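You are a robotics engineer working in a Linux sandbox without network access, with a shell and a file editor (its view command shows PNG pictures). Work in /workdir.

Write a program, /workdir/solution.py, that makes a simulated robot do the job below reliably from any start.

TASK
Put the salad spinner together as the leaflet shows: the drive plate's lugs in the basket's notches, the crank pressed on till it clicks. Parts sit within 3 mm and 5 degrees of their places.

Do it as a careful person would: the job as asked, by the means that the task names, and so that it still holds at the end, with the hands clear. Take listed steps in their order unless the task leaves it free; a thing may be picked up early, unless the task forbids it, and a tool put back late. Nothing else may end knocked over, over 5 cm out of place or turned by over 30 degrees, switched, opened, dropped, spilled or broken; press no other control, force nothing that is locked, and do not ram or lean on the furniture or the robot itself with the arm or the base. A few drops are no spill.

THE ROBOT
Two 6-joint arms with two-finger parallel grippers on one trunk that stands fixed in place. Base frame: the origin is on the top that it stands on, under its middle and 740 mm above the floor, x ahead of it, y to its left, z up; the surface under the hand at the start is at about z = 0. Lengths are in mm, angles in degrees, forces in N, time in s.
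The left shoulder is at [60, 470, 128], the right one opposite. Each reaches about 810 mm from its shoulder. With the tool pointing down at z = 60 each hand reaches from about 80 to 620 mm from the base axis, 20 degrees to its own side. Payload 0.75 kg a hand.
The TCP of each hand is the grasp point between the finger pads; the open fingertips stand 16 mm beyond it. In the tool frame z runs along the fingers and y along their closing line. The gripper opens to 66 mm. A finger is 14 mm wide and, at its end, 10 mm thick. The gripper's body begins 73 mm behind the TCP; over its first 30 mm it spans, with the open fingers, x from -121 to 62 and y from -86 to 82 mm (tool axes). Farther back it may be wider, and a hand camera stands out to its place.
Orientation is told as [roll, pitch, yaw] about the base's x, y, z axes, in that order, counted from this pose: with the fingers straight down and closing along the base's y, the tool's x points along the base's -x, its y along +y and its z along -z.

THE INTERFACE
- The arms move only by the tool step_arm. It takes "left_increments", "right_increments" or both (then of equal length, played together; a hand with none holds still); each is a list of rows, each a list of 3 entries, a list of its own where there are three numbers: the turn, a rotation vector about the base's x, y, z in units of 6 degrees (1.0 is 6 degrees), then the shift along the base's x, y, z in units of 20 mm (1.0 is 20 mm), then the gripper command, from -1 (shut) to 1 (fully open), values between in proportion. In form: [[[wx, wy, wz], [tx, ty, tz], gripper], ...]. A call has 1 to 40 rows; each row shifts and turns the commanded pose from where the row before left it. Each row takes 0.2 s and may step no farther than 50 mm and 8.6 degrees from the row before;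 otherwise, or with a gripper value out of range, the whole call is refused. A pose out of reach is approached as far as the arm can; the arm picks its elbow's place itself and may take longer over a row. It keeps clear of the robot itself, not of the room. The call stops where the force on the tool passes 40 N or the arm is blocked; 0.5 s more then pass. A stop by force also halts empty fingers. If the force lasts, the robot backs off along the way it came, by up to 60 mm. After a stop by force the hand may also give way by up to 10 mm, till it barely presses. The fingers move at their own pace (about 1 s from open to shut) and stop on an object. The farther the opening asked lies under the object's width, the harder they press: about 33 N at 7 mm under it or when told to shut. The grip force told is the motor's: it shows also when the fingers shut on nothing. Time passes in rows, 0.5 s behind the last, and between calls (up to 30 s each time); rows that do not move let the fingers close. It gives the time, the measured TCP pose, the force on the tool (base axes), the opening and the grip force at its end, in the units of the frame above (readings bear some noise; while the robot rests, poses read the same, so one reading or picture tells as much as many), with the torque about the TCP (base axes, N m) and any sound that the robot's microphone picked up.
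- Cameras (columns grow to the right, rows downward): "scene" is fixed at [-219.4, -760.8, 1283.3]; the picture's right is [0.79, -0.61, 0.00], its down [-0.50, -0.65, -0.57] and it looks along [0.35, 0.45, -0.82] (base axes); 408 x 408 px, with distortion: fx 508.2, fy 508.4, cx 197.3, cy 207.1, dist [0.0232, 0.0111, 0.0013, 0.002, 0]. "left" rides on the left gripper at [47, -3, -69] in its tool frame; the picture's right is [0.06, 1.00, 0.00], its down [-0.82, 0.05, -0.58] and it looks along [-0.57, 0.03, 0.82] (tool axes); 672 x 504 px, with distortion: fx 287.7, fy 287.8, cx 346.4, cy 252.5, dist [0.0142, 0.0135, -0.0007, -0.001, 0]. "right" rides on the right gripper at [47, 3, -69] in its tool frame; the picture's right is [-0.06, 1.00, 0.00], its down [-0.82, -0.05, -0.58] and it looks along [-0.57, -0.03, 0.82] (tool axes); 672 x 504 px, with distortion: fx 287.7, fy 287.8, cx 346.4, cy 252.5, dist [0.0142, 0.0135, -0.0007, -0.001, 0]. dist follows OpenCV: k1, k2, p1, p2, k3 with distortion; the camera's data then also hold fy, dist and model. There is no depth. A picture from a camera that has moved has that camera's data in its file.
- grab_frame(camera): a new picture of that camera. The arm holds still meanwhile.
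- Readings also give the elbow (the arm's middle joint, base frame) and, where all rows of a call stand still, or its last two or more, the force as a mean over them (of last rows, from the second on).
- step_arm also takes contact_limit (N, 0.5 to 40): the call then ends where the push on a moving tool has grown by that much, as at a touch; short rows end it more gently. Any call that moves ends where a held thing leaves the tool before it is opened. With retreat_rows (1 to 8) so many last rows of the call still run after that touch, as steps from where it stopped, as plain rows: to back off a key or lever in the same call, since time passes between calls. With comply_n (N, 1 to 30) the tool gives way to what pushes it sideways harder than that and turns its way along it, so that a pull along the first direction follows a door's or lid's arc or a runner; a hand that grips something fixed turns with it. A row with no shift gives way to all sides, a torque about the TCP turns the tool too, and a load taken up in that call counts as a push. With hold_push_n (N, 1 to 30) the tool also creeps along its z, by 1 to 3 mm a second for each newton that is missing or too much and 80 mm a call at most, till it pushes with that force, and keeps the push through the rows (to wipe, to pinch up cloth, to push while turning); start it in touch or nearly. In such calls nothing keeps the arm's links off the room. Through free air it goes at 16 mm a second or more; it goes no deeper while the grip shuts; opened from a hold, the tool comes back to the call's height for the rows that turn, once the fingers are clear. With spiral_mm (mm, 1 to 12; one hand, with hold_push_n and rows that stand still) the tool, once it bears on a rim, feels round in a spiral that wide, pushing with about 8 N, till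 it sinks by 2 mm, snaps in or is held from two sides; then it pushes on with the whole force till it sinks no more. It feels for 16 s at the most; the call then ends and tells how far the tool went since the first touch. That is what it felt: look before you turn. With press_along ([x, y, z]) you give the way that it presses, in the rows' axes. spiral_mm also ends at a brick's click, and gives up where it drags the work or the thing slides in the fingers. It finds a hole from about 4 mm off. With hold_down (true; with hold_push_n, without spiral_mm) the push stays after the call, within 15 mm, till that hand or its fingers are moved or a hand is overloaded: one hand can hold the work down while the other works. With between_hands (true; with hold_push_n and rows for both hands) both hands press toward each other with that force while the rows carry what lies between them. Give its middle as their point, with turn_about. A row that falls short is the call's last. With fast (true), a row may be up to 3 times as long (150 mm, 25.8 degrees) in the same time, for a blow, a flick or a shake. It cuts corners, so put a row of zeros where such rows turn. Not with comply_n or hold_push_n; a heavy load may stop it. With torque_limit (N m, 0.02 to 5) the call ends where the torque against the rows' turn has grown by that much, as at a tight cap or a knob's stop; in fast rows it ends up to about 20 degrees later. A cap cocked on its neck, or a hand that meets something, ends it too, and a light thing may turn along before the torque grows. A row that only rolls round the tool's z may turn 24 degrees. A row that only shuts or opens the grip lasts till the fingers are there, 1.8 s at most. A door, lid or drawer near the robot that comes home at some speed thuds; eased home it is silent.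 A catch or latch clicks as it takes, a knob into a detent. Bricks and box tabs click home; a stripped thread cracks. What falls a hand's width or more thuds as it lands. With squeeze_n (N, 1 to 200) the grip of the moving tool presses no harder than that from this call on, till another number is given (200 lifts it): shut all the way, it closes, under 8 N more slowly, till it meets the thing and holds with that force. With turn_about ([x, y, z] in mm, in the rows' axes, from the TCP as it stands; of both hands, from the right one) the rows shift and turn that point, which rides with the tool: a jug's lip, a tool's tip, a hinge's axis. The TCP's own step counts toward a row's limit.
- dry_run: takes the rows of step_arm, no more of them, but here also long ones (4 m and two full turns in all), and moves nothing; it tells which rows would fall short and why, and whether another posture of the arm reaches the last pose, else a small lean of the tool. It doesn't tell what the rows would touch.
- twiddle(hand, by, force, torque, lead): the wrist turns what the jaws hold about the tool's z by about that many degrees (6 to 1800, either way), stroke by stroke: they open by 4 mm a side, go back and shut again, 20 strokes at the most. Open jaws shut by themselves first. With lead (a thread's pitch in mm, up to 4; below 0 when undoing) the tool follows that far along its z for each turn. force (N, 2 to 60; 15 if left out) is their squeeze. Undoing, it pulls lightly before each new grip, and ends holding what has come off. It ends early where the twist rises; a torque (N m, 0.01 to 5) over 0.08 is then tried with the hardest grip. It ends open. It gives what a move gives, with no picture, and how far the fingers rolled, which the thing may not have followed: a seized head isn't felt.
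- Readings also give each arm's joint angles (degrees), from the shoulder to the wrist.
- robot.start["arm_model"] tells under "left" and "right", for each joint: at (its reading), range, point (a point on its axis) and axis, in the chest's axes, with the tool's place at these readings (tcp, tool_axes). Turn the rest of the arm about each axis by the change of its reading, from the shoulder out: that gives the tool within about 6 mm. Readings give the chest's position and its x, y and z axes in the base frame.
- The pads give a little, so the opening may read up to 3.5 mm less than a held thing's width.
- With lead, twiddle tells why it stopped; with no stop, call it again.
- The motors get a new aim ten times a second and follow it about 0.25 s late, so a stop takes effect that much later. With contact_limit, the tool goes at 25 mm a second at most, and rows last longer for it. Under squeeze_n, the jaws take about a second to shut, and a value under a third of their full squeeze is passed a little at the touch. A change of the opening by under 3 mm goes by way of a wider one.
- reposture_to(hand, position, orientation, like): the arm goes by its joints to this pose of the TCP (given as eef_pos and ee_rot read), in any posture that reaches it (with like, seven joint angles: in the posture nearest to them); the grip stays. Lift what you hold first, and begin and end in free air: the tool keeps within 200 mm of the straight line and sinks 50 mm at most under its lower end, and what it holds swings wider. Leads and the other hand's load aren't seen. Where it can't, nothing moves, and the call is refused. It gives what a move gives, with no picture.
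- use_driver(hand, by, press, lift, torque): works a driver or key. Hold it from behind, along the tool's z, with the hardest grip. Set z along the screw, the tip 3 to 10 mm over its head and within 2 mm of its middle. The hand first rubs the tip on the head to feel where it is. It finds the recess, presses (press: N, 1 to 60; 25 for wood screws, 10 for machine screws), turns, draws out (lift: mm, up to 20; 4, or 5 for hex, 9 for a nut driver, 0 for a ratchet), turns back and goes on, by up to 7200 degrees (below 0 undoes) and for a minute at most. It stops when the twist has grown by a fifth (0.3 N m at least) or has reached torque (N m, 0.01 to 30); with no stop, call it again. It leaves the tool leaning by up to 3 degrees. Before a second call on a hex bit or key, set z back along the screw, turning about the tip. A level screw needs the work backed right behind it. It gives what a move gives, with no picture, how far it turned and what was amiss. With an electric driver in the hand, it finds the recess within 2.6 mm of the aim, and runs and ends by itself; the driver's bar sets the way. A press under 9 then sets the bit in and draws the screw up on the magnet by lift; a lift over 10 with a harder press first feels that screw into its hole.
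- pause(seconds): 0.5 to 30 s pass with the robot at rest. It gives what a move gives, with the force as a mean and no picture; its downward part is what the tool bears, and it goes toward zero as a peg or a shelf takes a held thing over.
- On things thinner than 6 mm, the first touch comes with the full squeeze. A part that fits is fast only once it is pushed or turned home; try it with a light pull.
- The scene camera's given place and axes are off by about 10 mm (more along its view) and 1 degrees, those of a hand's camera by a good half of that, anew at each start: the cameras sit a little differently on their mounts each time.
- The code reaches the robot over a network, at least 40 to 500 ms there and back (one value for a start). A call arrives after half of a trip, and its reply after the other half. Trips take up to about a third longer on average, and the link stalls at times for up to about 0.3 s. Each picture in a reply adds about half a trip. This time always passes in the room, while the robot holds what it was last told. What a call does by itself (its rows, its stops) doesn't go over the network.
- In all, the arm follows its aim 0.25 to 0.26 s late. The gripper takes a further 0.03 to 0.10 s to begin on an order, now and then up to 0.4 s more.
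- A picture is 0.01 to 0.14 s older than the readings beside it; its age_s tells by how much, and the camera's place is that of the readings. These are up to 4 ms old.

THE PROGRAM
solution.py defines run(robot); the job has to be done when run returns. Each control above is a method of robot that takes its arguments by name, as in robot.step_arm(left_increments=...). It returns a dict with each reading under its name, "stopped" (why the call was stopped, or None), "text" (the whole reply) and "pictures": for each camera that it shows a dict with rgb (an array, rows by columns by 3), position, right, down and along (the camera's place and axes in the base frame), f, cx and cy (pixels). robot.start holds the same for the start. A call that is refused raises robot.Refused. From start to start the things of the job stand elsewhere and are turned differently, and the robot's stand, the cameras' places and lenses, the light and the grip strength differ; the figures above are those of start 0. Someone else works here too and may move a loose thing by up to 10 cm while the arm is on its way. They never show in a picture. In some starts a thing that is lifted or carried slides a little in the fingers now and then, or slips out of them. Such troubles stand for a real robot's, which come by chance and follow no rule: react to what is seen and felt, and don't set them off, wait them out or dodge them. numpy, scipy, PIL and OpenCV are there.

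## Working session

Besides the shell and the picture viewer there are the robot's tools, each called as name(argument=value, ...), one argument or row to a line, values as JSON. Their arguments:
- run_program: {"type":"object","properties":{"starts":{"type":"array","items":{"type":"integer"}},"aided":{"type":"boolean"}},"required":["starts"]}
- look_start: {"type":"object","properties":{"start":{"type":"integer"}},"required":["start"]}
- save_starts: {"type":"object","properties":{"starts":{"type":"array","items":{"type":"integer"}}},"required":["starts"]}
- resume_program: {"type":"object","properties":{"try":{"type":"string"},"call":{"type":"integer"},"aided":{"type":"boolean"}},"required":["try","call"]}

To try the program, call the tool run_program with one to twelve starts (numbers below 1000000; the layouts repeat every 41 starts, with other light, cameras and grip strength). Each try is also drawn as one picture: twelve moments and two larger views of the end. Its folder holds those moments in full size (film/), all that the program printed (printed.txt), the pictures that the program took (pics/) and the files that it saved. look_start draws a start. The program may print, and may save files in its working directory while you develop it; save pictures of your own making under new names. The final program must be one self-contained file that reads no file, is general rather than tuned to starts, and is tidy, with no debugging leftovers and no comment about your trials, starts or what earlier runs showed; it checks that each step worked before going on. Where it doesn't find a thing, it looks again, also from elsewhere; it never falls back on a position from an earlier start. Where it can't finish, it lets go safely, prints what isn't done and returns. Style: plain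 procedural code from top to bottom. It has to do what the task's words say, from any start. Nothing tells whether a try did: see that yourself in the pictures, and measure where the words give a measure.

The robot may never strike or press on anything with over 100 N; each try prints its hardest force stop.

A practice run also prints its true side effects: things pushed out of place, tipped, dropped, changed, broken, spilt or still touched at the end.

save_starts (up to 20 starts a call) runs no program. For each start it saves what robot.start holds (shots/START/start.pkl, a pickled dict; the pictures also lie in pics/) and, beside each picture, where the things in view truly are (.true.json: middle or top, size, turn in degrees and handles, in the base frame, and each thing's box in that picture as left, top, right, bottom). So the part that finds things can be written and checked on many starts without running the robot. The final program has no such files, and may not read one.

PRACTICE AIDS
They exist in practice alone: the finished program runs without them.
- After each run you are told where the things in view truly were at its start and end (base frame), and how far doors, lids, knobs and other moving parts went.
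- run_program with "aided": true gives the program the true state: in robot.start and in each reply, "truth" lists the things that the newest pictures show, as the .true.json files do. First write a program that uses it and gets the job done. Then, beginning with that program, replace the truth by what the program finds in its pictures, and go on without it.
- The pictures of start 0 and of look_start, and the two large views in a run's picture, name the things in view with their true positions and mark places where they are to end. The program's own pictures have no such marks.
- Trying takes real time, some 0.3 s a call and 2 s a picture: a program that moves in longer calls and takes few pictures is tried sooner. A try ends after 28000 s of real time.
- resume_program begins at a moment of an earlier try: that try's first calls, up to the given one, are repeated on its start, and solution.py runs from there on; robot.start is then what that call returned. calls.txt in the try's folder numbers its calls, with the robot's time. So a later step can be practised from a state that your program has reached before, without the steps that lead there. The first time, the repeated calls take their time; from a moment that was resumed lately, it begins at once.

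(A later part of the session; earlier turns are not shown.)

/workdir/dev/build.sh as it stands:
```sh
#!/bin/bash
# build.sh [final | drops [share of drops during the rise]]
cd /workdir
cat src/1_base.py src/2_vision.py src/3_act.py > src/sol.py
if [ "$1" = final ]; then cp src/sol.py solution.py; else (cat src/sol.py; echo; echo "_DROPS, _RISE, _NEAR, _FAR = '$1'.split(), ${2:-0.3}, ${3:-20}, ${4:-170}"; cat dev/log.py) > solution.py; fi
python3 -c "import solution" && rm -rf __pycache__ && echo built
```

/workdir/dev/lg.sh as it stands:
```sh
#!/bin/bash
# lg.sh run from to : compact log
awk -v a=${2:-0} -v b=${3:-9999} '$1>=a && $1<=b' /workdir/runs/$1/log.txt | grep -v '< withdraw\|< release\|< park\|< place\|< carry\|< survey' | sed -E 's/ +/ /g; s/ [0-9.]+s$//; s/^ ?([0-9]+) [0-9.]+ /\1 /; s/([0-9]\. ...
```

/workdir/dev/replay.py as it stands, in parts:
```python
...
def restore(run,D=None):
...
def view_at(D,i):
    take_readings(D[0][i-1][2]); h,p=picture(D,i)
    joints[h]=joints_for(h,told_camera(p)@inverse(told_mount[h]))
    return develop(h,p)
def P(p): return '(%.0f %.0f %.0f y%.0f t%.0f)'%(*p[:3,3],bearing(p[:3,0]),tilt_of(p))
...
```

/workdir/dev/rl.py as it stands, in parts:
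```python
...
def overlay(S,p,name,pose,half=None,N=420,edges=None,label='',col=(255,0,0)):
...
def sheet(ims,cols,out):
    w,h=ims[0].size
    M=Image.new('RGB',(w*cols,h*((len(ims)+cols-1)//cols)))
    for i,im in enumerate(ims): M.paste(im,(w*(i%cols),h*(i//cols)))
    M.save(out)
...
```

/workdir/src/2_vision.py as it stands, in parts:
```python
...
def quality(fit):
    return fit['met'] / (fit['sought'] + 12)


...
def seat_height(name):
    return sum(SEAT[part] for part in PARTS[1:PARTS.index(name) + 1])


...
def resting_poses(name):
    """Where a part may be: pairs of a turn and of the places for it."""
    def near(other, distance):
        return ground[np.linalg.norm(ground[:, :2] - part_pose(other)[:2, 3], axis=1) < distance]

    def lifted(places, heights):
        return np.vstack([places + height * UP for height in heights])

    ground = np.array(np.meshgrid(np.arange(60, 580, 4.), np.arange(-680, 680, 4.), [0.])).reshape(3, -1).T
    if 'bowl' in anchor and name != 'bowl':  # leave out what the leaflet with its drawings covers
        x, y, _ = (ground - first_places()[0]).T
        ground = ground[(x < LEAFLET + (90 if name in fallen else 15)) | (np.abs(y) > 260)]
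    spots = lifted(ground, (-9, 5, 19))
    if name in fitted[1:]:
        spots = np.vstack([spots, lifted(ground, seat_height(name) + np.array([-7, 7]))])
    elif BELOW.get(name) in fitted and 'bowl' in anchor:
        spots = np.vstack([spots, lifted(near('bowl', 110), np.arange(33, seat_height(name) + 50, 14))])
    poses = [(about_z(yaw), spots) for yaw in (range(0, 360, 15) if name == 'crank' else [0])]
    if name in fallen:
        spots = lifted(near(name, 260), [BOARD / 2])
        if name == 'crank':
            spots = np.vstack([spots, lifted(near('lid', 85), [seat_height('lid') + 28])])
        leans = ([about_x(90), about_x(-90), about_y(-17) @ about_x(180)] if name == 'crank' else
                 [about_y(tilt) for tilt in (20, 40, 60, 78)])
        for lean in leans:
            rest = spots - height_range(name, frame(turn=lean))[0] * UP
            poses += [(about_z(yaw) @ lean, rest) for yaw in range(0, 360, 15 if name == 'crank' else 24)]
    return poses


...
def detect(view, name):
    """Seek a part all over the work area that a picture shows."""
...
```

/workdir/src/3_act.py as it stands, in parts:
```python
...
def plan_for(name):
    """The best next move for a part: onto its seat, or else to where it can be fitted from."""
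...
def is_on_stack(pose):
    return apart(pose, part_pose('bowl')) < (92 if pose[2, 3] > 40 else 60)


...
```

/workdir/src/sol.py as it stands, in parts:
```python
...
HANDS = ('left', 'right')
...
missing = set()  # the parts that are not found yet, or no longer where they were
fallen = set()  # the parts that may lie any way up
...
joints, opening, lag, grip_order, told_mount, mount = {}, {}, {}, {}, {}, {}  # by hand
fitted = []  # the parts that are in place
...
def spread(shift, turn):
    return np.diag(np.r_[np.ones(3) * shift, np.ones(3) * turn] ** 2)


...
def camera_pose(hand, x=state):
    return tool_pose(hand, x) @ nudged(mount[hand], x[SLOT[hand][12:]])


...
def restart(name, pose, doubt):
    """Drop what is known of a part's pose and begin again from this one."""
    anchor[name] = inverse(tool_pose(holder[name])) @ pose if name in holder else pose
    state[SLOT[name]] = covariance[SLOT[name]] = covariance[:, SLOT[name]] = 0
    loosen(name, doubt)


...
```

```bash
cd /workdir; sed -n 1,400p src/3_act.py
```

```text
# ---------------------------------------------------------------- planning

TILTS, ANGLES = range(-34, 63, 8), np.arange(0, 360, 15)  # of the grasps that are tried
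ON_ITS_SIDE, UPSIDE_DOWN = 45., 130.  # the crank, when it leans by more than this
APPROACH = 95.  # from so far back the fingers come straight at a part
DETOUR, HOPELESS = 7., 120.  # the cost of setting a part down on its way, and of a plan that is not worth trying


def excess(value, low, high, scale):
    return (np.maximum(np.maximum(low - value, value - high), 0) / scale) ** 2


def strain(q):
    """A cost for joints near their limits, for a stretched or folded arm and for a straight wrist."""
    soft = excess(q[1:], [-30, 55, -25, 30, -45], [35, 145, 25, 105, 45], [14, 14, 25, 9, 45])
    hard = excess(q[1:], [-65, 27, -110, 10, -140], [62, 166, 110, 121, 140], 1)
    return soft.sum() + hard.sum()


def standing(names=PARTS):
    return [name for name in names if name in anchor and name not in holder]


def room_to(solids, pose, balls):
    return (solid_distance(solids, pose, balls[:, :3]) - balls[:, 3]).min()


def clearance(balls, names=PARTS):
    """The least room between an arm's balls and the boards or these parts."""
    return min([room_to(SOLIDS[name], part_pose(name), balls) for name in standing(names)]
               + [(balls[:, 2] - balls[:, 3]).min() - BOARD])


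def room_between(balls, others):
    return (np.linalg.norm(balls[:, None, :3] - others[:, :3], axis=2) - balls[:, 3:] - others[:, 3]).min()


def trespass(hand, balls):
    """A cost for leaving the space over the parts: toward the leaflet, the sides or the robot's own body."""
    x, y, z, radius = balls.T
    places = np.vstack([first_places()] + [part_pose(name)[:3, 3] for name in standing()])
    return (excess((x + radius - .5 * z).max(), -np.inf, max(places[0, 0] + LEAFLET, places[:, 0].max() + 15), 15)
            + excess((y + radius).max(), -np.inf, places[0, 1] + SIDE_ROOM, 5)
            + excess((y - radius)[z - radius < 170].min(initial=1e3), places[:, 1].min() - 130, np.inf, 25)
            + excess((np.hypot(x, y) - radius).min(), 80, np.inf, 12)
            + excess(room_to(PEDESTAL, frame(SHOULDER[hand] * [1, 1, 0]), balls), 14, np.inf, 3))


def pose_cost(hand, tool, touching=(), others=()):
    """What speaks against a pose; the fingers may be close to the parts they are touching."""
    q = joints_for(hand, tool)
    if strain(q) > 100:
        return strain(q)
    balls = arm_balls(hand, q)
    fingers = balls[:10] + [0, 0, 20 * bool(touching), 0]
    room = min(clearance(balls[10:]), clearance(fingers, [name for name in PARTS if name not in touching]))
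    cost = strain(q) + trespass(hand, balls) + excess(room, 25, np.inf, 7) + excess(room, 5, np.inf, 1)
    return cost + sum(excess(room_between(balls, other), 55, np.inf, 10) for other in others)


def free_air_cost(hand, tool):
    q = joints_for(hand, tool)
    return strain(q) if strain(q) > 100 else strain(q) + trespass(hand, arm_balls(hand, q))


def vantage(hand, point, elevation, distance, others=()):
    """A tool pose from which the camera looks down on a point, about at this angle and distance."""
    choices = []
    for swing in range(-60, 61, 20):
        for steeper in (-8, 0, 8, 16):
            for under in (2, 12, 22):
                turn = aimed(bearing(point - SHOULDER[hand]) + swing, 55 - elevation - steeper + under)
                for scale in (.85, 1, 1.15, 1.4):
                    sight = about_y(under - 35)[:, 2] * distance * scale
                    tool = frame(point - turn @ (mount[hand][:3, 3] + sight), turn)
                    fancy = (steeper / 10) ** 2 + ((under - 18) / 14) ** 2 + ((scale - 1) / .2) ** 2
                    choices.append((fancy + strain(joints_for(hand, tool)), tool, fancy))
    least, best = np.inf, None
    for bound, tool, fancy in sorted(choices, key=lambda choice: choice[0]):
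        cost = fancy + pose_cost(hand, tool, others=others) if bound < least else np.inf
        if cost < least:
            least, best = cost, tool
    return best


def grasp_pose(name, part, heading, tilt, side):
    """The tool's pose on a part: round its middle, or on one side of the basket's rim."""
    turn = aimed(heading, tilt)
    position = side * BASKET_RIM * turn[:, 1] - turn @ PAD
    position[2] = TIP_HEIGHT[name] - (FINGER[1:3] @ turn.T)[:, 2].min()
    return frame(part[:3, 3], leaning(part)) @ frame(position, turn)


def seat_pose(name):
    """Where a part belongs, as the part below it now stands."""
    below = part_pose(BELOW[name])
    top = {'basket': 7, 'plate': 88, 'lid': 40, 'crank': 50}[name]
    position = carried(below, top * UP) + (SEAT[name] - top) * UP
    return frame(position, about_z(yaw_of(below)))


def crank_cost(stance, angle, tilt):
    """A cost for a grasp that meets the crank's hub or knob askew, grazes the rest, or hides that from the camera."""
    tool, by_knob = stance @ grasp_pose('crank', LEVEL, angle, tilt, 0), stance[0, 3] > 0
    fingers = np.vstack([finger_balls(WIDTH['crank']), finger_balls(OPENING['crank'])])
    hub, *arm, knob = SOLIDS['crank']
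    endwise = tool[2, 1] ** 2
    return (excess(room_to(arm, inverse(tool), fingers), 0, np.inf, .7)
            + excess(room_to([hub if by_knob else knob], inverse(tool), fingers), 6, np.inf, 4)
            + 50 * endwise * (1 - endwise) + 200 * endwise * by_knob
            + 1.2 * abs(np.sin(np.radians(angle))) + .3 * (np.cos(np.radians(angle)) < 0))


def grasp_costs(name, pose, lift, angles=ANGLES):
    """For each hand, tilt and side, the costs of the grasps round a part that stands so and is lifted so high."""
    def cost(hand, tilt, side, angle):
        tool = grasp_pose(name, pose, yaw_of(pose) + angle, tilt, side)
        total = pose_cost(hand, tool, touching)
        if total < HOPELESS:
            total += max(free_air_cost(hand, raised(tool, lift)),
                         *(pose_cost(hand, backed(tool, share * APPROACH), touching) for share in (.5, 1)))
        return total + 8 * sum(np.linalg.norm(difference(tool, failed)) < 20 for failed in failed_grasps)

    touching = [name] + (fitted if is_on_stack(pose) else [])
    return dict(pose=pose, costs={
        grasp: np.array([cost(*grasp, angle) if angle in angles else np.inf for angle in ANGLES])
        for grasp in product(HANDS, TILTS, (1, -1) if name == 'basket' else (0,))})


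def plan_carry(name, start, goal, turn_costs=0 * ANGLES, stance=LEVEL):
    """The best hand and grasp for taking a part from start to goal, both as given by grasp_costs.

    Both are poses of the stance, a frame in the part. It may end turned from the goal by any
    of the ANGLES, at the cost that turn_costs gives.
    """
    headings, last_headings = (yaw_of(end['pose']) + ANGLES for end in (start, goal))
    steps = np.arange(len(ANGLES))
    turning = (wrapped(last_headings - headings[:, None]) / 100) ** 2 + np.array(turn_costs)[steps - steps[:, None]]
    plans = []
    for (hand, tilt, side), costs in start['costs'].items():
        if name == 'crank':
            costs = [cost + crank_cost(stance, angle, tilt) if cost < HOPELESS else cost
                     for angle, cost in zip(ANGLES, costs)]
        total = np.array(costs)[:, None] + goal['costs'][hand, tilt, side] + turning + ((tilt - 14) / 20) ** 2
        first, last = np.unravel_index(total.argmin(), total.shape)
        plans.append(dict(cost=total.min(), hand=hand, tilt=tilt, side=side, heading=headings[first],
                          last_heading=last_headings[last], goal=goal['pose'], stance=stance))
    return cheapest(plans)


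def cheapest(plans):
    return min(plans, key=lambda plan: plan['cost'], default=dict(cost=np.inf))


def turns_by(step):
    return np.where(ANGLES % step, np.inf, 0)


def free_spots(name):
    """Places round the bowl where a part can be set down, clear of the others."""
    spots = [frame(part_pose('bowl')[:3, 3] * [1, 1, 0] + about_z(angle) @ [distance, 0, GROUND])
             for angle in (90, -90, 120, -120, 150, -150) for distance in (200, 280)]
    return [spot for spot in spots if spot[0, 3] > 110
            and all(np.linalg.norm(spot[:2, 3] - shoulder[:2]) > 125 + RADIUS[name] for shoulder in SHOULDER.values())
            and all(apart(spot, part_pose(other)) > RADIUS[name] + RADIUS[other] + 12
                    for other in standing() if other != name)][:6]


def plan_relay(name, start, seat):
    """The best way to take a part to a free spot, counting the way on from there to its seat."""
    stops = [grasp_costs(name, spot, 90) for spot in free_spots(name)]
    return cheapest(plan_carry(name, start, stop, 0 * ANGLES + DETOUR + plan_carry(name, stop, seat)['cost'])
                    for stop in stops)


def crank_stances(pose, lean):
    """Frames under a lying crank's hub and knob that are level when it is rolled about its arm to this lean."""
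    roll = about_x(-np.copysign(lean, pose[2, 1]))
    return [frame(grip, roll) @ frame(-14 * UP) for grip in ([0, 0, 14 if lean < 180 else 7], [KNOB, 0, 22])]


def grounded(stance, pose, roll=0):
    """The crank's stance, levelled, rolled and set on the ground under a pose."""
    rolled = frame(turn=about_x(roll))
    height = GROUND - height_range('crank', rolled @ inverse(stance))[0]
    return frame(np.r_[pose[:2, 3], height], about_z(yaw_of(pose))) @ rolled


def plan_righting(pose):
    """Roll a lying crank about its arm, so far that it settles on its foot or, if upside down, on its side."""
    lean, angles, rolls = (18, (90, 270), [0]) if tilt_of(pose) < UPSIDE_DOWN else (180, (0, 180), [35, -35])
    plans = []
    for stance in crank_stances(pose, lean):
        start = grasp_costs('crank', pose @ stance, 45, angles)
        goals = [grasp_costs('crank', grounded(stance, pose @ stance, roll), 45, angles) for roll in rolls]
        plans += [plan_carry('crank', start, goal, turns_by(360), stance) for goal in goals]
    return cheapest(plans)


def plan_fetch(pose):
    """Take a lying crank to another spot, and lay it down there as is best for righting it."""
    spots, plans = sorted(free_spots('crank'), key=lambda spot: apart(spot, pose)), []
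    for stance in crank_stances(pose, 90 if tilt_of(pose) < UPSIDE_DOWN else 180):
        start = grasp_costs('crank', pose @ stance, 90)
        for spot in [spot for spot in spots if apart(spot, start['pose']) > 40][:3]:
            goal = grounded(stance, spot)
            onward = [np.inf if turn % 45 else plan_righting(goal @ frame(turn=about_z(turn)) @ inverse(stance))['cost']
                      for turn in ANGLES]
            onward = np.add(onward, DETOUR + apart(pose, spot) / 40)
            plans.append(plan_carry('crank', start, grasp_costs('crank', goal, 90), onward, stance))
    return cheapest(plans)


def plan_for(name):
    """The best next move for a part: onto its seat, or else to where it can be fitted from."""
    pose = part_pose(name)
    if name == 'crank' and tilt_of(pose) > ON_ITS_SIDE:
        plans = [] if is_on_stack(pose) else [plan_righting(pose)]
        return cheapest(plans + ([plan_fetch(pose)] if cheapest(plans)['cost'] > 3 * DETOUR else []))
    start, seat = grasp_costs(name, pose, 90), grasp_costs(name, seat_pose(name), HOVER[name])
    plans = [] if is_on_stack(pose) else [
        dict(plan_carry(name, start, seat, turns_by(90 if name == 'plate' else 15)), to_seat=True)]
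    return cheapest(plans + ([plan_relay(name, start, seat)] if cheapest(plans)['cost'] > DETOUR else []))


# ------------------------------------------------------------------ motion

def take_readings(reply):
    for hand in HANDS:
        roll, pitch, yaw = reply[hand + '_ee_rot']
        turn = about_z(yaw) @ about_y(pitch) @ about_x(roll) @ aimed(0, 0)
        joints[hand] = joints_for(hand, frame(reply[hand + '_eef_pos'], turn))
        opening[hand] = reply[hand + '_finger_gap']
    if any(sound in str(reply.get('heard')) for sound in ('snap', 'click')):
        events.add('click')
    for name, hand in list(holder.items()):
        if opening[hand] < max(1.5, WIDTH[name] - 5) or 'left the tool' in str(reply.get('stopped')):
            print(f'The {name} has slipped out of the fingers.')
            under = part_pose(name)[:3, 3] * [1, 1, 0]
            del holder[name]
            restart(name, frame(under), spread(30, 15))
            missing.add(name)
            fallen.add(name)


def send(robot, hand, rows):
    """Play rows of (shift, turn); False where the robot stopped early or fell short."""
    for first in range(0, len(rows), 40):
        try:
            reply = robot.step_arm(**{hand + '_increments': [
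                [(row[3:] / 6).tolist(), (row[:3] / 20).tolist(), grip_order[hand]] for row in rows[first:first + 40]]})
        except robot.Refused as refusal:
            print('A move was refused:', refusal)
            return False
        take_readings(reply)
        if reply['stopped'] or 'out of reach' in reply['text']:
            return False
    return True


def follow(robot, hand, path, pressing=False):
    """Lead the tool through poses, with each joint's aim ahead by what friction takes."""
    start, errors, ahead, way = joints[hand], joint_errors(hand), lag[hand], np.zeros(6)
    q, aim, rows = start, forward(hand, start + ahead), []
    ahead = ahead if pressing else np.clip(ahead, -PLAY, PLAY)
    for pose in path:
        target = joints_for(hand, pose) - errors
        moving = np.abs(target - q) > .06
        way, q = np.where(moving, np.sign(target - q), way), np.where(moving, target, q)
        ahead = np.where(moving, way * PLAY, ahead)
        change = difference(forward(hand, q + ahead), aim)
        count = int(max(np.linalg.norm(change[:3]) / 48, np.linalg.norm(change[3:]) / 8.3)) + 1
        rows += [change / count] * count
        aim = nudged(aim, change)
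    finished = send(robot, hand, rows + [np.zeros(6)] * 2)
    behind = q + ahead - joints[hand]
    if not pressing:
        behind = np.where(way * (joints[hand] - start) > .15, way * PLAY, np.clip(behind, -PLAY, PLAY))
    lag[hand] = behind * finished
    let_sway(hand, 5 * np.abs(joints[hand] - start).sum())
    return finished


def line(start, end, pace):
    change = difference(end, start)
    count = int(max(np.linalg.norm(change[:3]) / pace, np.linalg.norm(change[3:]) / 5.5)) + 1
    return [nudged(start, change * (i + 1) / count) for i in range(count)]


def swing(hand, start, end):
    """The poses on the way from start to end when all joints turn evenly."""
    first, last = joints_for(hand, start), joints_for(hand, end)
    return [forward(hand, q) for q in np.linspace(first, last, int(np.abs(last - first).max() / 4) + 2)[1:]]


def move(robot, hand, poses, pace=25, pressing=False):
    """Go along straight lines through poses."""
    starts = [tool_pose(hand)] + poses
    return follow(robot, hand, [step for pair in zip(starts, poses) for step in line(*pair, pace)], pressing)


def settle(robot, hand, tool, pace, tolerance):
    """Go to a pose and correct what is left, sideways above all."""
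    for _ in range(3):
        if not move(robot, hand, [tool], pace):
            return False
        if np.linalg.norm(difference(tool, tool_pose(hand)) * [1, 1, .3, 1, 1, 1]) < tolerance:
            break
    return True


def arm_now(hand):
    return arm_balls(hand, true_joints(hand))


def travel(robot, hand, tool):
    """Take an empty hand to a pose, by as high a way as the things in between ask for."""
    here, other, ways = tool_pose(hand), arm_now(OTHER[hand]), []
    for height, inward in ((0, 0), (170, 0), (230, 0), (230, 70), (290, 70), (290, 150)):
        ends = [frame(np.r_[inward * unit(SHOULDER[hand][:2] - pose[:2, 3]), max(0, height - pose[2, 3])]) @ pose
                for pose in (here, tool)]
        path, cost = line(here, ends[0], 30) + swing(hand, *ends) + line(ends[1], tool, 30), 0
        for pose in path[1:-1]:
            q = joints_for(hand, pose)
            balls = arm_balls(hand, q)
            cost = max(cost, excess(clearance(balls), 30, np.inf, 7) + trespass(hand, balls) + strain(q) / 4
                       + excess(room_between(balls, other), 45, np.inf, 10))
        ways.append((cost + .3 * len(ways), path))
    return follow(robot, hand, min(ways, key=lambda way: way[0])[1])


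def set_opening(robot, hand, width):
    order = float(np.clip(width / 33 - 1, -1, 1))
    if order != grip_order[hand]:
        grip_order[hand] = order
        send(robot, hand, [np.zeros(6)])


def park(robot, hand):
    """Lift a hand clear, on its own side."""
    side = np.sign(SHOULDER[hand][1])
    travel(robot, hand, frame([290, 400 * side, 270], aimed(-15 * side, -5)))


def reach(robot, hand, tool):
    """Take a hand to a pose, with the other one out of its way."""
    if room_between(arm_balls(hand, joints_for(hand, tool)), arm_now(OTHER[hand])) < 35:
        park(robot, OTHER[hand])
    return travel(robot, hand, tool)


def look_at(robot, hand, point, elevation, distance):
    reach(robot, hand, vantage(hand, point, elevation, distance, [arm_now(OTHER[hand])]))


def hands_for(point):
    """The hands that can look at a point, the nearer one first."""
    near, far = sorted(HANDS, key=lambda hand: np.linalg.norm(point - SHOULDER[hand]))
    return [near, far][:1 + (np.linalg.norm(point - SHOULDER[far]) < 760)]


# ----------------------------------------------------------------- looking

def survey(robot):
    """Look over the work area with both cameras. This also calibrates the arms."""
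    for hand in HANDS:
        side = np.sign(SHOULDER[hand][1])
        for y, elevation in ((90, 50), (230, 80), (420, 70)):
            look_at(robot, hand, np.array([280, y * side, 20.]), elevation, 320)
            glance(robot, hand, PARTS, set(missing))
    for hand in HANDS:
        covariance[SLOT[hand][:6], SLOT[hand][:6]] += .15 ** 2


def locate(robot, name):
    """Seek a part where it was last, then all over the work area; a find has to hold from a second place."""
    last = part_pose(name)[:3, 3] if name in anchor else MIDDLE
    places = sorted((np.array([x, y, 20.]) for x in (190, 310, 430) for y in range(-450, 451, 180)),
                    key=lambda place: np.linalg.norm(place - last))
    views = [(hand, last + 30 * UP, elevation) for elevation in (68, 48) for hand in hands_for(last)]
    views += [(hands_for(place)[0], place, elevation) for elevation in (75, 55) for place in places]
    for hand, point, elevation in views:
        look_at(robot, hand, point, elevation, 300)
        if glance(robot, hand, [name], [name]):
            point = carried(part_pose(name), 20 * UP)
            look_at(robot, hands_for(point)[0], point, 60, 220)
            if glance(robot, hands_for(point)[0], [name], [name]):
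                return True
    print(f'The {name} is not to be found.')
    return False


def watch(robot, name, plan):
    """Post the free hand's camera beside the spinner and check the part that the next one goes on."""
    carrier, below = plan['hand'], BELOW[name]
    first, last = (grasp_pose(name, pose, plan[heading], plan['tilt'], plan['side'])
                   for pose, heading in ((part_pose(name), 'heading'), (plan['goal'], 'last_heading')))
    over, way = raised(last, HOVER[name]), []
    for tool in [first, last, backed(first, APPROACH), backed(last, 80)] + line(first, over, 80):
        way.append(arm_balls(carrier, joints_for(carrier, tool)))
```

```bash
cd /workdir; sed -n 400,760p src/3_act.py
```

```text
        way.append(arm_balls(carrier, joints_for(carrier, tool)))
    way.append(np.array([np.r_[pose[:3, 3] + 20 * UP, RADIUS[name] - 30]
                         for pose in line(part_pose(name), raised(plan['goal'], HOVER[name]), 50)]))
    before = part_pose(below)
    point = before[:3, 3] * [1, 1, 0] + {'basket': 60, 'plate': 90, 'lid': 110, 'crank': 120}[name] * UP
    events.discard('notches')
    for elevation in (44, 34, 58) if name == 'basket' else (34, 46, 58):
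        reach(robot, OTHER[carrier], vantage(OTHER[carrier], point, elevation, 255, np.vstack(way)[None]))
        if glance(robot, OTHER[carrier], [below], [below]) and (name != 'plate' or 'notches' in events):
            return stack_stands() and apart(before, part_pose(below)) < 25
    missing.add(below)
    return False


def stack_stands():
    """Whether the topmost fitted part, as last seen, is still down; those under it have then moved with it."""
    if len(fitted) > 1 and not is_down(fitted[-1]):
        print(f'The {fitted.pop()} has left its seat.')
        return False
    top = part_pose(fitted[-1])
    for name in fitted[:-1]:
        pose = part_pose(name)
        if apart(pose, top) > 8:
            restart(name, frame(np.r_[top[:2, 3], pose[2, 3]], pose[:3, :3]), spread([3, 3, 1], 1))
    return True


def is_down(name):
    """Whether a part lies level and as low as on its seat."""
    pose = part_pose(name)
    return abs(pose[2, 3] - seat_pose(name)[2, 3]) < 2.5 and tilt_of(pose) < 2.5


def is_seated(name):
    if name == 'crank':
        return 'crank home' in events
    if name in missing:
        return False
    pose, seat = part_pose(name), seat_pose(name)
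    in_notches = name != 'plate' or abs(wrapped(yaw_of(pose) - yaw_of(seat), 90)) < 5
    return is_down(name) and apart(pose, seat) < 6 and in_notches


def is_on_stack(pose):
    return apart(pose, part_pose('bowl')) < (92 if pose[2, 3] > 40 else 60)


# ---------------------------------------------------------------- handling

def has_moved(name, before, shift, turn):
    now = part_pose(name)
    axes = slice(0 if name == 'crank' else 2, 3)
    return (np.linalg.norm(now[:3, 3] - before[:3, 3]) > shift
            or np.abs(now[:3, axes] - before[:3, axes]).max() > np.radians(turn))


def planned_grasp(name, plan):
    tool = grasp_pose(name, part_pose(name) @ plan['stance'], plan['heading'], plan['tilt'], plan['side'])
    return raised(tool, 5 * (name == 'basket' and is_on_stack(part_pose(name))))


def close_in(robot, name, plan):
    """Bring the open fingers round a part by stages, looking at each whether it still lies as planned."""
    hand, planned = plan['hand'], part_pose(name)
    reach(robot, hand, backed(planned_grasp(name, plan), APPROACH))
    for distance, width, pace, tolerance in ((30, 66, 20, 3), (0, OPENING[name], 10, 1.5)):
        if not glance(robot, hand, [name], [name]):
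            missing.add(name)
        if name in missing or has_moved(name, planned, 20, 12):
            return False
        set_opening(robot, hand, width)
        if not settle(robot, hand, backed(planned_grasp(name, plan), distance), pace, tolerance):
            return False
    before = part_pose(name)
    glance(robot, hand, [name], [name])
    if name in missing or has_moved(name, before, 8, 12):
        return False
    grasp = planned_grasp(name, plan)
    return np.linalg.norm(grasp[:3, 3] - tool_pose(hand)[:3, 3]) < 2.5 or settle(robot, hand, grasp, 6, 1.5)


def way_out(name):
    """The shift that takes a part on the ground out from under the spinner's rim."""
    pose = part_pose(name)
    if is_on_stack(pose) or height_range(name, pose)[1] > 70:
        return np.zeros(3)
    offsets = [((carried(pose, np.array([x, 0, z])) - part_pose('bowl')[:3, 3]) * [1, 1, 0], radius)
               for x, radius, bottom, top in SOLIDS[name] for z in (bottom, top)]
    offset, radius = min(offsets, key=lambda pair: np.linalg.norm(pair[0]) - pair[1])
    return unit(offset) * max(0, RADIUS['lid'] + 10 + radius - np.linalg.norm(offset))


def pick(robot, name, plan):
    """Grip a part and lift it a little."""
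    hand, grasp = plan['hand'], planned_grasp(name, plan)
    if close_in(robot, name, plan):
        pose = part_pose(name)
        set_opening(robot, hand, 0)
        if max(1.5, WIDTH[name] - 4) < opening[hand] < WIDTH[name] + 4:
            holder[name] = hand
            restart(name, pose, spread(3, 4))
            move(robot, hand, [frame(way_out(name) + 25 * UP) @ tool_pose(hand)], 12)
    if name not in holder:
        failed_grasps.append(grasp)
        withdraw(robot, hand, OPENING[name])
        return False
    glance(robot, hand, [name])
    return True


def withdraw(robot, hand, width):
    """Open the fingers and draw them back off whatever they are at."""
    set_opening(robot, hand, width)
    tool = tool_pose(hand)
    if tool[2, 3] < 200:
        move(robot, hand, [backed(tool, 30), raised(backed(tool, 70), 20)], 15)
    set_opening(robot, hand, 66)


def release(robot, name):
    hand = holder[name]
    move(robot, hand, [tool_pose(hand)])
    if name in holder:
        pose = part_pose(name)
        del holder[name]
        restart(name, pose, spread([2.5, 2.5, 4], 3))
        withdraw(robot, hand, 16 if name == 'basket' else OPENING[name])


def tool_for(name, plan, goal, heading, turn_step=1e-3):
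    """The tool's pose, about at this heading, that holds the stance at the goal or whole steps turned from it."""
    grasp = inverse(part_pose(name) @ plan['stance']) @ tool_pose(holder[name])
    turn = turn_step * round((heading - heading_of(goal @ grasp)) / turn_step)
    return goal @ frame(turn=about_z(turn)) @ grasp


def cruising_height(name, start, end):
    """The least height at which a part passes over what stands between two places."""
    way = np.linspace(start[:2], end[:2], 20)
    return max([BOARD + 24] + [
        height_range(other, part_pose(other))[1] + 16 for other in standing()
        if np.linalg.norm(way - part_pose(other)[:2, 3], axis=1).min() < RADIUS[name] + RADIUS[other] + 6])


def carry(robot, name, plan, short=0, height=0):
    """Carry the held part level and low toward its goal; stop so far short of it, and rise there."""
    def outward(point):
        return bearing(point - SHOULDER[hand])

    def tool_at(point, angle):
        return tool_for(name, plan, frame(point), outward(point) + angle)

    hand, start, goal = holder[name], part_pose(name) @ plan['stance'], plan['goal'][:3, 3]
    place, tool, leans = start[:3, 3], tool_pose(hand), tilt_of(start) > 20
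    end = goal + unit((place - goal) * [1, 1, 0]) * min(short, apart(start, plan['goal']))
    low = max(cruising_height(name, place, end), place[2], 50 * leans)
    last = wrapped(plan['last_heading'] - outward(goal))
    first = last if leans else wrapped(heading_of(tool) - outward(place))
    corners = np.array([[*place[:2], low, first], [*end[:2], low, last], [*end[:2], max(low, height), last]])
    path = line(tool, raised(tool, low - place[2]), 22)
    origin = carried(inverse(tool), place)
    for pose in swing(hand, path[-1], tool_at(corners[0, :3], first)):
        path.append(frame(corners[0, :3] - pose[:3, :3] @ origin, pose[:3, :3]))
    for corner, following in zip(corners, corners[1:]):
        count = int(max(np.linalg.norm((following - corner)[:3]) / 22, abs(following[3] - corner[3]) / 5)) + 2
        path += [tool_at(step[:3], step[3]) for step in np.linspace(corner, following, count)[1:]]
    return follow(robot, hand, path) and name in holder


def look_at_load(robot, name):
    """Measure anew how the held part sits in the fingers, as it may have slid."""
    loosen(name, spread([1, .3, 1], [1, 2.5, 1]))
    return glance(robot, holder[name], [name])


def set_down(robot, name, plan):
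    """Take the held part to the plan's spot and leave it there; if the way is barred, where it has got to."""
    hand = holder[name]
    if carry(robot, name, plan):
        look_at_load(robot, name)
        move(robot, hand, [tool_for(name, plan, plan['goal'], plan['last_heading'])], 12)
    elif name in holder:
        pose = part_pose(name)
        room = height_range(name, pose)[0] - cruising_height(name, pose[:3, 3], pose[:3, 3]) + 18
        move(robot, hand, [raised(tool_pose(hand), -max(room, 0))], 12)
    if name in holder:
        release(robot, name)


def put_back(robot, name, plan):
    """Set the held part down on the nearest free spot, after it could not be fitted."""
    def cost(other):
        tool = tool_for(name, other, other['goal'], other['last_heading'])
        return apart(here, other['goal']) / 100 + pose_cost(hand, tool, [name], [arm_now(OTHER[hand])])

    hand, here = holder[name], part_pose(name)
    angle = wrapped(plan['last_heading'] - bearing(plan['goal'][:3, 3] - SHOULDER[hand]))
    spots = free_spots(name) or [frame(first_places()[PARTS.index(name)])]
    plans = [dict(plan, goal=spot, last_heading=bearing(spot[:3, 3] - SHOULDER[hand]) + share * angle)
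             for spot in spots for share in (0, 1)]
    set_down(robot, name, min(plans, key=cost))


def over_seat(name, plan, height):
    return tool_for(name, plan, raised(seat_pose(name), height), plan['last_heading'], 90 if name == 'plate' else 1e-3)


def seat_holds(robot, name, plan):
    """Whether the watching camera still finds the seat where it was planned, as far as it is in view."""
    glance(robot, OTHER[plan['hand']], [name, BELOW[name]], [BELOW[name]])
    return (fitted[-1] == BELOW[name] and BELOW[name] not in missing and stack_stands()
            and apart(seat_pose(name), plan['goal']) < 35)


def align(robot, name, plan, height, tolerance):
    """Hold the part level over its seat, as both cameras see it."""
    hand = plan['hand']
    for turn in range(6):
        allowed = tolerance * (1 + turn / 3)
        if not settle(robot, hand, over_seat(name, plan, height), 25 if height == HOVER[name] else 15, allowed * .8):
            return False
        if name not in holder:
            return False
        seen = look_at_load(robot, name)
        if height == HOVER[name] or name == 'crank':
            if not seat_holds(robot, name, plan):
                return False
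        seen |= glance(robot, OTHER[hand], [name])
        twist = difference(over_seat(name, plan, height), tool_pose(hand))[3:]
        if seen and apart(part_pose(name), seat_pose(name)) < allowed and np.linalg.norm(twist) < 1.5 + turn / 3:
            return True
    return False


def press(robot, plan):
    """Press the crank down its shaft till it clicks; give up where it stands on the shaft's end."""
    events.discard('click')
    for height in (8, -4, -10, -16, -22):
        finished = move(robot, plan['hand'], [over_seat('crank', plan, height)], 4, pressing=True)
        if 'click' in events:
            events.add('crank home')
            return True
        if 'crank' not in holder or not finished:
            break
        if height < 0 and part_pose('crank')[2, 3] > seat_pose('crank')[2, 3] + 11:
            break
    return False


def lower(robot, name, plan):
    """Ease a part from over its seat down onto it."""
    if name == 'lid':
        settle(robot, plan['hand'], over_seat(name, plan, 16), 6, 2.5)
    if name in holder:
        move(robot, plan['hand'], [over_seat(name, plan, LET_GO[name])], 4, pressing=True)


def place(robot, name, plan):
    """Bring the held part over its seat and put it on; False where that could not be done."""
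    if not carry(robot, name, plan, RADIUS[name] + 110, plan['goal'][2, 3] + HOVER[name]):
        return False
    look_at_load(robot, name)
    for _ in range(3):
        if not (name in holder and seat_holds(robot, name, plan) and align(robot, name, plan, HOVER[name], 3)):
            break
        if not align(robot, name, plan, ENTRY[name], 1.1):
            continue
        if name != 'crank':
            lower(robot, name, plan)
            return True
        if press(robot, plan):
            return True
    return False


# ----------------------------------------------------------------- the job

def attempt(robot, name):
    """Take one go at a part: fit it, or set it down where it can be fitted from. False if nothing can be done."""
    if name in missing and not is_seated(name) and not locate(robot, name):
        return False
    if is_seated(name):
        fitted.append(name)
        fallen.discard(name)
        print(f'The {name} is in place.')
        return True
    if not is_on_stack(part_pose(name)):
        if BELOW[name] in missing and not locate(robot, BELOW[name]):
            return False
        if not stack_stands():
            return True
    plan = plan_for(name)
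    if plan['cost'] > HOPELESS:
        print(f'The {name} lies where no hand can take it.')
        return False
    if not plan.get('to_seat'):
        park(robot, OTHER[plan['hand']])
        if pick(robot, name, plan):
            set_down(robot, name, plan)
    elif watch(robot, name, plan) and pick(robot, name, plan):
        placed = place(robot, name, plan)
        if name in holder and placed:
            release(robot, name)
        elif name in holder:
            put_back(robot, name, plan)
    else:
        return True
    if name in missing:
        withdraw(robot, plan['hand'], 66)
    elif not glance(robot, OTHER[plan['hand']], [name]) | glance(robot, plan['hand'], [name]):
        missing.add(name)
    return True


def get_ready(robot):
    """Begin with nothing known, calibrate the cameras, and take in the first pictures."""
    for record in (anchor, holder, fallen, layout, failed_grasps, events):
        record.clear()
    missing.update(PARTS)
    fitted[:] = ['bowl']
    state[:] = 0
    covariance[:] = np.diag(np.r_[ARM_SPREAD, ARM_SPREAD, np.ones(30)] ** 2)
    take_readings(robot.start)
    pictures = {hand: robot.start['pictures'][hand] for hand in HANDS}
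    for hand in HANDS:
        lag[hand], grip_order[hand] = np.zeros(6), 1.
        if not calibrate_camera(hand, pictures[hand]):
            park(robot, hand)
            pictures[hand] = robot.grab_frame(camera=hand)['pictures'][hand]
            calibrate_camera(hand, pictures[hand])
    for hand in HANDS:
        view = develop(hand, pictures[hand])
        for name in PARTS:
            recognise(view, name, name in missing)


def run(robot):
    get_ready(robot)
    survey(robot)
    for name in PARTS:
        if name in missing:
            locate(robot, name)
    if 'bowl' not in missing:
        layout.extend(first_places())
        for _ in range(40):
            if len(fitted) == len(PARTS) or not attempt(robot, PARTS[len(fitted)]):
                break
    for hand in HANDS:
        park(robot, hand)
    if len(fitted) < len(PARTS):
        print('Not in place:', ', '.join(PARTS[len(fitted):]))
    elif 'crank' in missing or np.linalg.norm(difference(part_pose('crank'), seat_pose('crank'))[:3]) > 6:
        print('The crank has clicked, but it was not seen on its seat afterwards.')
    else:
        print('The salad spinner is put together.')
```

```bash
cd /workdir; cat dev/replay.py; cat dev/log.py; cat dev/chk.py; ls runs | tail -15; nproc
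```

```text
import sys,re,time; sys.path.insert(0,'/workdir/dev')
from rl import *
import sol as S
from sol import *
def restore(run,D=None):
    D=D or load(run); S.mount.update(D[2]); S.told_mount.update(D[3])
    L=open(f'/workdir/runs/{run}/log.txt').read().splitlines()
    state[:]=0; anchor.clear(); missing.clear(); fitted[:]=PARTS[:4]; holder.clear(); layout.clear()
    covariance[:]=np.diag(np.r_[ARM_SPREAD*.15,ARM_SPREAD*.15,np.ones(30)*.5]**2)
    for l in L:
        w=l.split()
        if len(w)>4 and w[3]=='errors': state[SLOT[w[2]]]=np.array(re.search(r'\[(.*)\]',l).group(1).split(),float)
        if len(w)>4 and w[2]=='END':
            v=re.search(r'\(([^ ]*) ([^ ]*) ([^ ]*) y([^ ]*) t',l).groups(); anchor[w[3]]=frame(np.array(v[:3],float),about_z(float(v[3])))
    b=anchor['bowl'][:3,3]; layout.extend([b,b+[-30,220,0],b+[-20,-200,0],b+[0,-440,0],b+[0,420,0]])
    return D
def view_at(D,i):
    take_readings(D[0][i-1][2]); h,p=picture(D,i)
    joints[h]=joints_for(h,told_camera(p)@inverse(told_mount[h]))
    return develop(h,p)
def P(p): return '(%.0f %.0f %.0f y%.0f t%.0f)'%(*p[:3,3],bearing(p[:3,0]),tilt_of(p))
if __name__=='__main__':
    run=sys.argv[1]; D=restore(run); ims=[]
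    fallen.add('crank'); missing.add('crank'); anchor['crank']=raised(anchor['bowl'],0)@frame([0,90,0])
    for i in range(int(sys.argv[2]),int(sys.argv[3])+1):
        if D[0][i][0]!='grab_frame': continue
        v=view_at(D,i); t0=time.process_time(); f=detect(v,'crank')
        if f is None: print(i,v['hand'],None); continue
        print(i,v['hand'],'%.2f/%d'%(quality(f),f['sought']),P(camera_pose(v['hand'])@f['pose']),'%.0fs'%(time.process_time()-t0),flush=True)
        ims.append(overlay(S,v,'crank',f['pose'],N=300,label='%d %.2f'%(i,quality(f))))
    sheet(ims[:12],4,'/tmp/a_%s.png'%run)


# ======================================================= development logging
import pickle as _pk, time as _time, traceback as _tb
np.set_printoptions(precision=1, suppress=True, linewidth=200)
_L = dict(n=0, depth=0, clock=0, truth={}, calls=[], fits=[], f=None)


def _log(*a):
    if _L['f'] is None:
        _L['f'] = open('log.txt', 'w')
    print('%3d %6.1f ' % (_L['n'], _L['clock']) + '  ' * _L['depth'] + ' '.join(str(x) for x in a), file=_L['f'], flush=True)


def _p(P):
    return '(%.1f %.1f %.1f y%.1f t%.1f)' % (*P[:3, 3], yaw_of(P), tilt_of(P))


def _t(name):
    t = _L['truth'].get(name)
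    if not t:
        return ''
    c = np.array(t['centre'][:2])
    if name == 'crank':
        c = c - 27.5 * about_z(t['yaw'] + 90)[:2, 0]
    return 'TRUE(%.0f %.0f %.0f y%.0f t%.0f)' % (*c, t['foot_top_z'][0], t['yaw'], t['tilt'])


class _Robot:
    def __init__(s, r):
        s.r, s.start, s.Refused = r, r.start, r.Refused
        s.note(r.start)
        _L['calls'].append(('start', {}, s.slim(r.start)))

    def provoke(s, k, kw):
        if 'queue' not in s.__dict__:
            rng = np.random.default_rng(int(abs(s.start['left_eef_pos'][0] * 1000 + s.start['right_eef_pos'][1] * 10)))
            s.queue = [(n, (rng.uniform(.4, .95), 999) if rng.random() < _RISE else (.8, rng.uniform(_NEAR, _FAR))) for n in _DROPS]
        s.drops = dict(s.queue[::-1])
        for n, h in holder.items():
            if k == 'step_arm' and n in s.drops and h + '_increments' in kw and _L.get('placing'):
                rows, P, seat = kw[h + '_increments'], part_pose(n)[:3, 3].copy(), seat_pose(n)[:3, 3]
                for i, row in enumerate(rows):
                    P += 20 * np.array(row[1])
                    if P[2] > s.drops[n][0] * (seat[2] + HOVER[n]) and np.linalg.norm((P - seat)[:2]) < s.drops[n][1]:
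                        _log('dropping', n, 'at', P - seat * [1, 1, 0])
                        s.queue.remove((n, s.drops[n]))
                        return {h + '_increments': rows[:i + 1]}, n
        return kw, None

    def slim(s, rep):
        rep = dict(rep)
        rep['pictures'] = {k: {a: b for a, b in v.items() if a != 'rgb'} for k, v in (rep.get('pictures') or {}).items()}
        return rep

    def note(s, rep):
        _L['clock'] = rep.get('clock', _L['clock'])
        for t in rep.get('truth') or []:
            if isinstance(t, dict) and 'grater' not in t['name']:
                _L['truth'][t['name'].split()[-1]] = t

    def __getattr__(s, k):
        def call(**kw):
            try:
                kw, drop = s.provoke(k, kw)
                rep = getattr(s.r, k)(**kw)
                if drop:
                    _log('PROVOKED DROP', drop)
                    key = next(iter(kw))
                    s.r.step_arm(**{key: [[[0, 0, 0], [0, 0, 0], min(1, (WIDTH[drop] + 14) / 33 - 1)]]})
                    rep = s.r.step_arm(**{key: [[[0, 0, 0], [0, 0, 0], -1]]})
                    rep['stopped'] = 'the held thing left the tool'
            except Exception as e:
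                _log('REFUSED', k, e)
                raise
            _L['n'] += 1
            s.note(rep)
            _L['calls'].append((k, kw, s.slim(rep)))
            if k == 'step_arm':
                h = 'left' if 'left_increments' in kw else 'right'
                _log('.', h, len(kw[h + '_increments']), np.array(rep[h + '_eef_pos']), 'F', np.array(rep[h + '_wrist_force']), 'gap', rep[h + '_finger_gap'],
                     ('HEARD %s' % rep['heard']) if rep.get('heard') else '', ('STOPPED %s' % rep['stopped']) if rep['stopped'] else '',
                     [x for x in rep if 'reach' in x or 'short' in x] or '')
            return rep
        return call


def _wrap(name, show=lambda *a, **k: '', after=lambda r, *a, **k: ''):
    f = globals()[name]

    def g(*a, **k):
        if show(*a, **k):
            _log(name, show(*a, **k))
        _L['depth'] += 1
        t0 = _time.process_time()
        try:
            r = f(*a, **k)
        finally:
            _L['depth'] -= 1
        x = after(r, *a, **k)
        if x:
            _log('<', name, x, 'cpu %.1f' % (_time.process_time() - t0))
        return r
    globals()[name] = g


def _strs(*a, **k):
    return ' '.join(str(x) for x in a if isinstance(x, (str, int, float)))


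for _n in 'survey locate watch pick place release carry align attempt park set_down put_back press lower'.split():
    if _n in globals():
        _wrap(_n, _strs, lambda r, *a, **k: 'None' if r is None else str(r))
def _plan(r):
    return 'PLAN ' + ' '.join('%s=%s' % (x, round(float(y), 1) if not isinstance(y, str) else y) for x, y in r.items() if np.isscalar(y)) + (' goal ' + _p(r['goal']) if 'goal' in r else '')
_wrap('close_in', lambda *a: '', lambda r, *a: str(r))
_wrap('plan_for', lambda *a: '', lambda r, *a: _plan(r) + (' stance %.0f %s' % (tilt_of(r['stance']), 'knob' * int(r['stance'][0, 3] > 0)) if 'stance' in r else ''))
_wrap('is_seated', lambda n: '', lambda r, n: n not in missing and '%s %s ' % (r, n) + _p(part_pose(n)) + ' seat ' + _p(seat_pose(n)) + ' ' + _t(n) + ' below ' + _t(BELOW[n]))
_place = place


def place(*a):
    _L['placing'] = 1
    try:
        return _place(*a)
    finally:
        _L['placing'] = 0


_track, _detect, _recognise, _fuse = track, detect, recognise, fuse


def track(view, name, guess, doubt):
    fit = _track(view, name, guess, doubt)
    if not _L.get('in'):
        _L['last'] = 'track %.2f/%d' % (quality(fit), fit['sought'])
        _L['fits'].append((_L['n'], view['hand'], name, guess, fit['pose'], quality(fit)))
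    return fit


def detect(view, name):
    _L['in'] = 1
    fit = _detect(view, name)
    _L['in'] = 0
    if fit is not None:
        _L['last'] += ' detect %.2f/%d' % (quality(fit), fit['sought'])
        _L['fits'].append((_L['n'], view['hand'], name, None, fit['pose'], quality(fit)))
    return fit


def fuse(hand, name, seen, noise):
    if name not in missing:
        e, sl = expected(hand, name)
        m = difference(seen, e)
        d = difference(camera_pose(hand) @ seen, camera_pose(hand) @ e)
        _L['last'] += ' miss %s chi %.0f' % (d, m @ np.linalg.solve(sl @ covariance @ sl.T + noise, m))
    _fuse(hand, name, seen, noise)


def recognise(view, name, *a, **k):
    _L['last'] = ''
    t0 = _time.process_time()
    r = _recognise(view, name, *a, **k)
    if r or _L['last']:
        _log('SEE' if r else 'not', view['hand'], name, _L['last'], _p(part_pose(name)) if r else '', _t(name), '%.1fs' % (_time.process_time() - t0))
    return r


_run = run


def run(robot):
    try:
        _run(_Robot(robot))
    except Exception:
        _log(_tb.format_exc())
        print('CRASH', ' | '.join(x.strip() for x in _tb.format_exc().splitlines()[-4:]))
    finally:
        for h in HANDS:
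            _log(h, 'errors', state[SLOT[h]])
        for n in anchor:
            _log('END', n, _p(part_pose(n)), _t(n))
        _log('cpu', _time.process_time())
        _pk.dump((_L['calls'], _L['fits'], mount, told_mount), open('calls.pkl', 'wb'))
import sys,glob,re,pickle,numpy as np
def tr(l):
    m=re.search(r'TRUE\((-?\d+) (-?\d+) (-?\d+) y(-?\d+) t(\d+)\)',l); return np.array(m.groups(),float) if m else None
for d in sorted(sum([glob.glob(f'/workdir/runs/{a}*') for a in sys.argv[1:]],[])):
    L=open(d+'/log.txt').read().splitlines(); out=[]
    T={}; al=[]
    for l in L:
        m=re.search(r'(SEE|not) (\w+) (\w+) ',l)
        if m and tr(l) is not None: T[m[3]]=tr(l)
        m=re.search(r'^ *(\d+) +[\d.]+ +(lower|press) ?(\w*)',l) or re.search(r'^ *(\d+) +[\d.]+ +< (press)()',l)
        if m:
            n=m[3] or 'crank'; b=dict(basket='bowl',plate='basket',lid='plate',crank='lid')[n]
            if n in T and b in T: al.append('%s %.0f'%(n[0],np.hypot(*(T[n]-T[b])[:2])))
    E={l.split()[3]:tr(l) for l in L if ' END ' in l}
    ok=''
    if all(E.get(k) is not None for k in ('bowl','basket','plate','lid','crank')):
        z=[E[k][2] for k in ('basket','plate','lid','crank')]
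        ok='OK' if np.abs(np.array(z)-[7,90,78,121]).max()<=1 else 'BAD %s'%z
        ok+=' off %s'%[int(round(np.hypot(*(E[k]-E['bowl'])[:2]))) for k in ('basket','plate','lid','crank')]
    txt='\n'.join(L)
    cnt=lambda p:len(re.findall(p,txt))
    chi=[float(x) for x in re.findall(r'chi (\d+)',txt)]
    print(d.split('/')[-1],ok,'|',' '.join(al),'| attempts',cnt(r'\d attempt '),'locate',cnt(r'\d +locate '),'alignF',cnt('< align False'),'closeF',cnt('< close_in False'),'watchF',cnt('< watch False'),'down',cnt(r'\d +set_down '),'stop',cnt('STOPPED'),'reach',cnt('out of reach'),'chi>15',sum(c>15 for c in chi),'CRASH'*cnt('Traceback'))
028_start29
028_start30
028_start31
028_start32
029_start33
029_start34
029_start35
029_start36
029_start37
030_start38
030_start39
030_start4
030_start5
030_start7
030_start8
2
```

```bash
cd /workdir; cp -r src dev/src_v5; python3 - <<'E'
import re
p='src/2_vision.py'; s=open(p).read()
s=s.replace("np.arange(33, seat_height(name) + 50, 14))])","np.arange(33, max(seat_height(name), 50) + 50, 14))])")
open(p,'w').write(s)
E
dev/build.sh final; grep -n "max(seat_height" solution.py; dev/lg.sh 030_start5 26 40 | cut -c1-220; tail -12 runs/030_start5/log.txt | cut -c1-200
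```

```text
built
680:        spots = np.vstack([spots, lifted(near('bowl', 110), np.arange(33, max(seat_height(name), 50) + 50, 14))])
26 . left 14 [347.5 363.9 204.6] F [ 1.9 0.4 -8.5] gap 3.3 
27 SEE left basket track 0.83/113 miss [ 0.1 -0. -0.4 -0. 0. -0.1] chi 0 (320.2 296.4 107.0 y26.9 t0.9) TRUE(324 296 106 y-153 t1)
28 SEE right basket track 0.80/93 miss [ 0.2 3.1 -0.4 0.3 -0.6 0.1] chi 3 (320.6 297.0 107.3 y26.9 t1.2) TRUE(324 296 107 y-153 t1)
28 SEE right bowl track 0.76/174 miss [ 0.2 -0.1 -0.2 0.1 -0.2 0.1] chi 1 (293.3 110.4 -0.1 y0.0 t0.1) TRUE(298 110 0 y-83 t0)
28 align basket 99.0 3
28 dropping basket at [28.1 56.4 97.1]
28 PROVOKED DROP basket
29 . left 5 [348.2 234.3 200.9] F [-4.9 5.5 -2.7] gap 0.2 STOPPED the held thing left the tool 
29 < align False cpu 0.0
30 . left 1 [348.4 234.1 201.3] F [-5.9 4.3 -2.6] gap 66.0 
30 < attempt True cpu 15.9
30 attempt basket
30 locate basket
31 . left 8 [283.4 215.8 252.1] F [ 2.1 -1.5 -6.5] gap 66.0 
32 not left basket detect 0.48/52 TRUE(316 178 85 y-168 t0)
32 park left
33 . left 12 [295.1 400.3 271.6] F [ 9.4 -4.4 4.1] gap 66.0 
34 . right 22 [277.3 65.8 191.9] F [ 5.7 13. 4.5] gap 66.0 
35 not right basket detect 0.55/74 TRUE(316 178 85 y-168 t0)
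36 . left 18 [276.3 296.2 221.7] F [ 8.3 -4.2 5. ] gap 66.0 
37 not left basket detect 0.58/81 TRUE(316 178 85 y-168 t0)
38 . right 17 [234.5 78.9 218.4] F [ -4. -18.9 -7.2] gap 66.0 
39 not right basket detect 0.55/62 TRUE(316 178 85 y-168 t0)
40 . left 22 [337.3 186.5 346.6] F [-10.4 9.5 -12.2] gap 66.0 
112  757.0 < park None cpu 0.2
112  757.0 park right
113  760.7   . right 13 [ 296.8 -397.3  265. ] F [-7.6 -2.5 -9. ] gap 66.0   
113  760.7 < park None cpu 0.2
113  760.7 left errors [ 0.6 -0.1 -0.  -1.3  1.5 -1.5  0.  -0.  -0.   0.  -0.   0.  -0.   0.  -0.4  0.   0.   0. ]
113  760.7 right errors [-0.1 -0.  -0.6 -0.2  2.5  0.9 -0.  -0.  -0.   0.   0.   0.   0.   0.  -0.1 -0.1  0.1  0. ]
113  760.7 END bowl (293.3 110.4 -0.1 y0.0 t0.1) TRUE(298 110 0 y-83 t0)
113  760.7 END basket (305.4 175.5 0.0 y0.0 t0.0) TRUE(316 178 85 y-168 t0)
113  760.7 END crank (248.3 533.9 8.8 y-15.9 t0.9) TRUE(253 534 8 y-107 t0)
113  760.7 END plate (205.9 -97.6 7.8 y0.3 t0.2) TRUE(211 -98 8 y0 t0)
113  760.7 END lid (225.9 -319.5 5.5 y1.6 t4.4) TRUE(230 -320 -3 y157 t4)
113  760.7 cpu 496.421413844
```

```bash
cd /workdir; cat > dev/t_rim.py <<'E'
import sys; sys.path.insert(0,'/workdir/dev'); sys.path.insert(0,'/workdir/src')
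from replay import *
run='030_start5'; D=restore(run)
fitted[:]=['bowl']; fallen.add('basket'); missing.add('basket')
for h in HANDS: lag[h]=np.zeros(6)
ims=[]
for i in range(32,46):
    if D[0][i][0]!='grab_frame': continue
    v=view_at(D,i); t0=time.process_time(); f=detect(v,'basket')
    if f is None: print(i,v['hand'],None); continue
    p=camera_pose(v['hand'])@f['pose']
    print(i,v['hand'],'%.2f/%d'%(quality(f),f['sought']),P(p),'%.0fs'%(time.process_time()-t0),flush=True)
    ims.append(overlay(S,v,'basket',f['pose'],N=300,label='%d %.2f'%(i,quality(f))))
    if quality(f)>.7: best=p
sheet(ims[:12],4,'/tmp/a.png')
restart('basket',best,spread(1,1)); missing.discard('basket')
pl=plan_for('basket'); print({k:(v if np.isscalar(v) else P(v)) for k,v in pl.items()}, is_on_stack(best))
E
python3 dev/t_rim.py
```

```text
32 left 0.86/329 (312 179 85 y-8 t0) 6s
35 right 0.82/217 (310 178 85 y2 t1) 8s
37 left 0.86/216 (312 179 84 y2 t0) 8s
39 right 0.88/185 (311 178 84 y2 t1) 6s
41 left 0.91/392 (311 180 84 y-8 t0) 6s
43 left 0.78/201 (311 180 84 y-8 t0) 19s
45 left 0.80/306 (312 180 85 y-8 t0) 6s
{'cost': np.float64(12.729310791581335), 'hand': 'left', 'tilt': 14, 'side': -1, 'heading': np.float64(292.14552422188933), 'last_heading': np.float64(285.0), 'goal': '(120 210 6 y0 t0)', 'stance': '(0 0 0 y0 t0)'} True
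```

```bash
cd /workdir; dev/build.sh "basket plate lid"
```

```text
built
```

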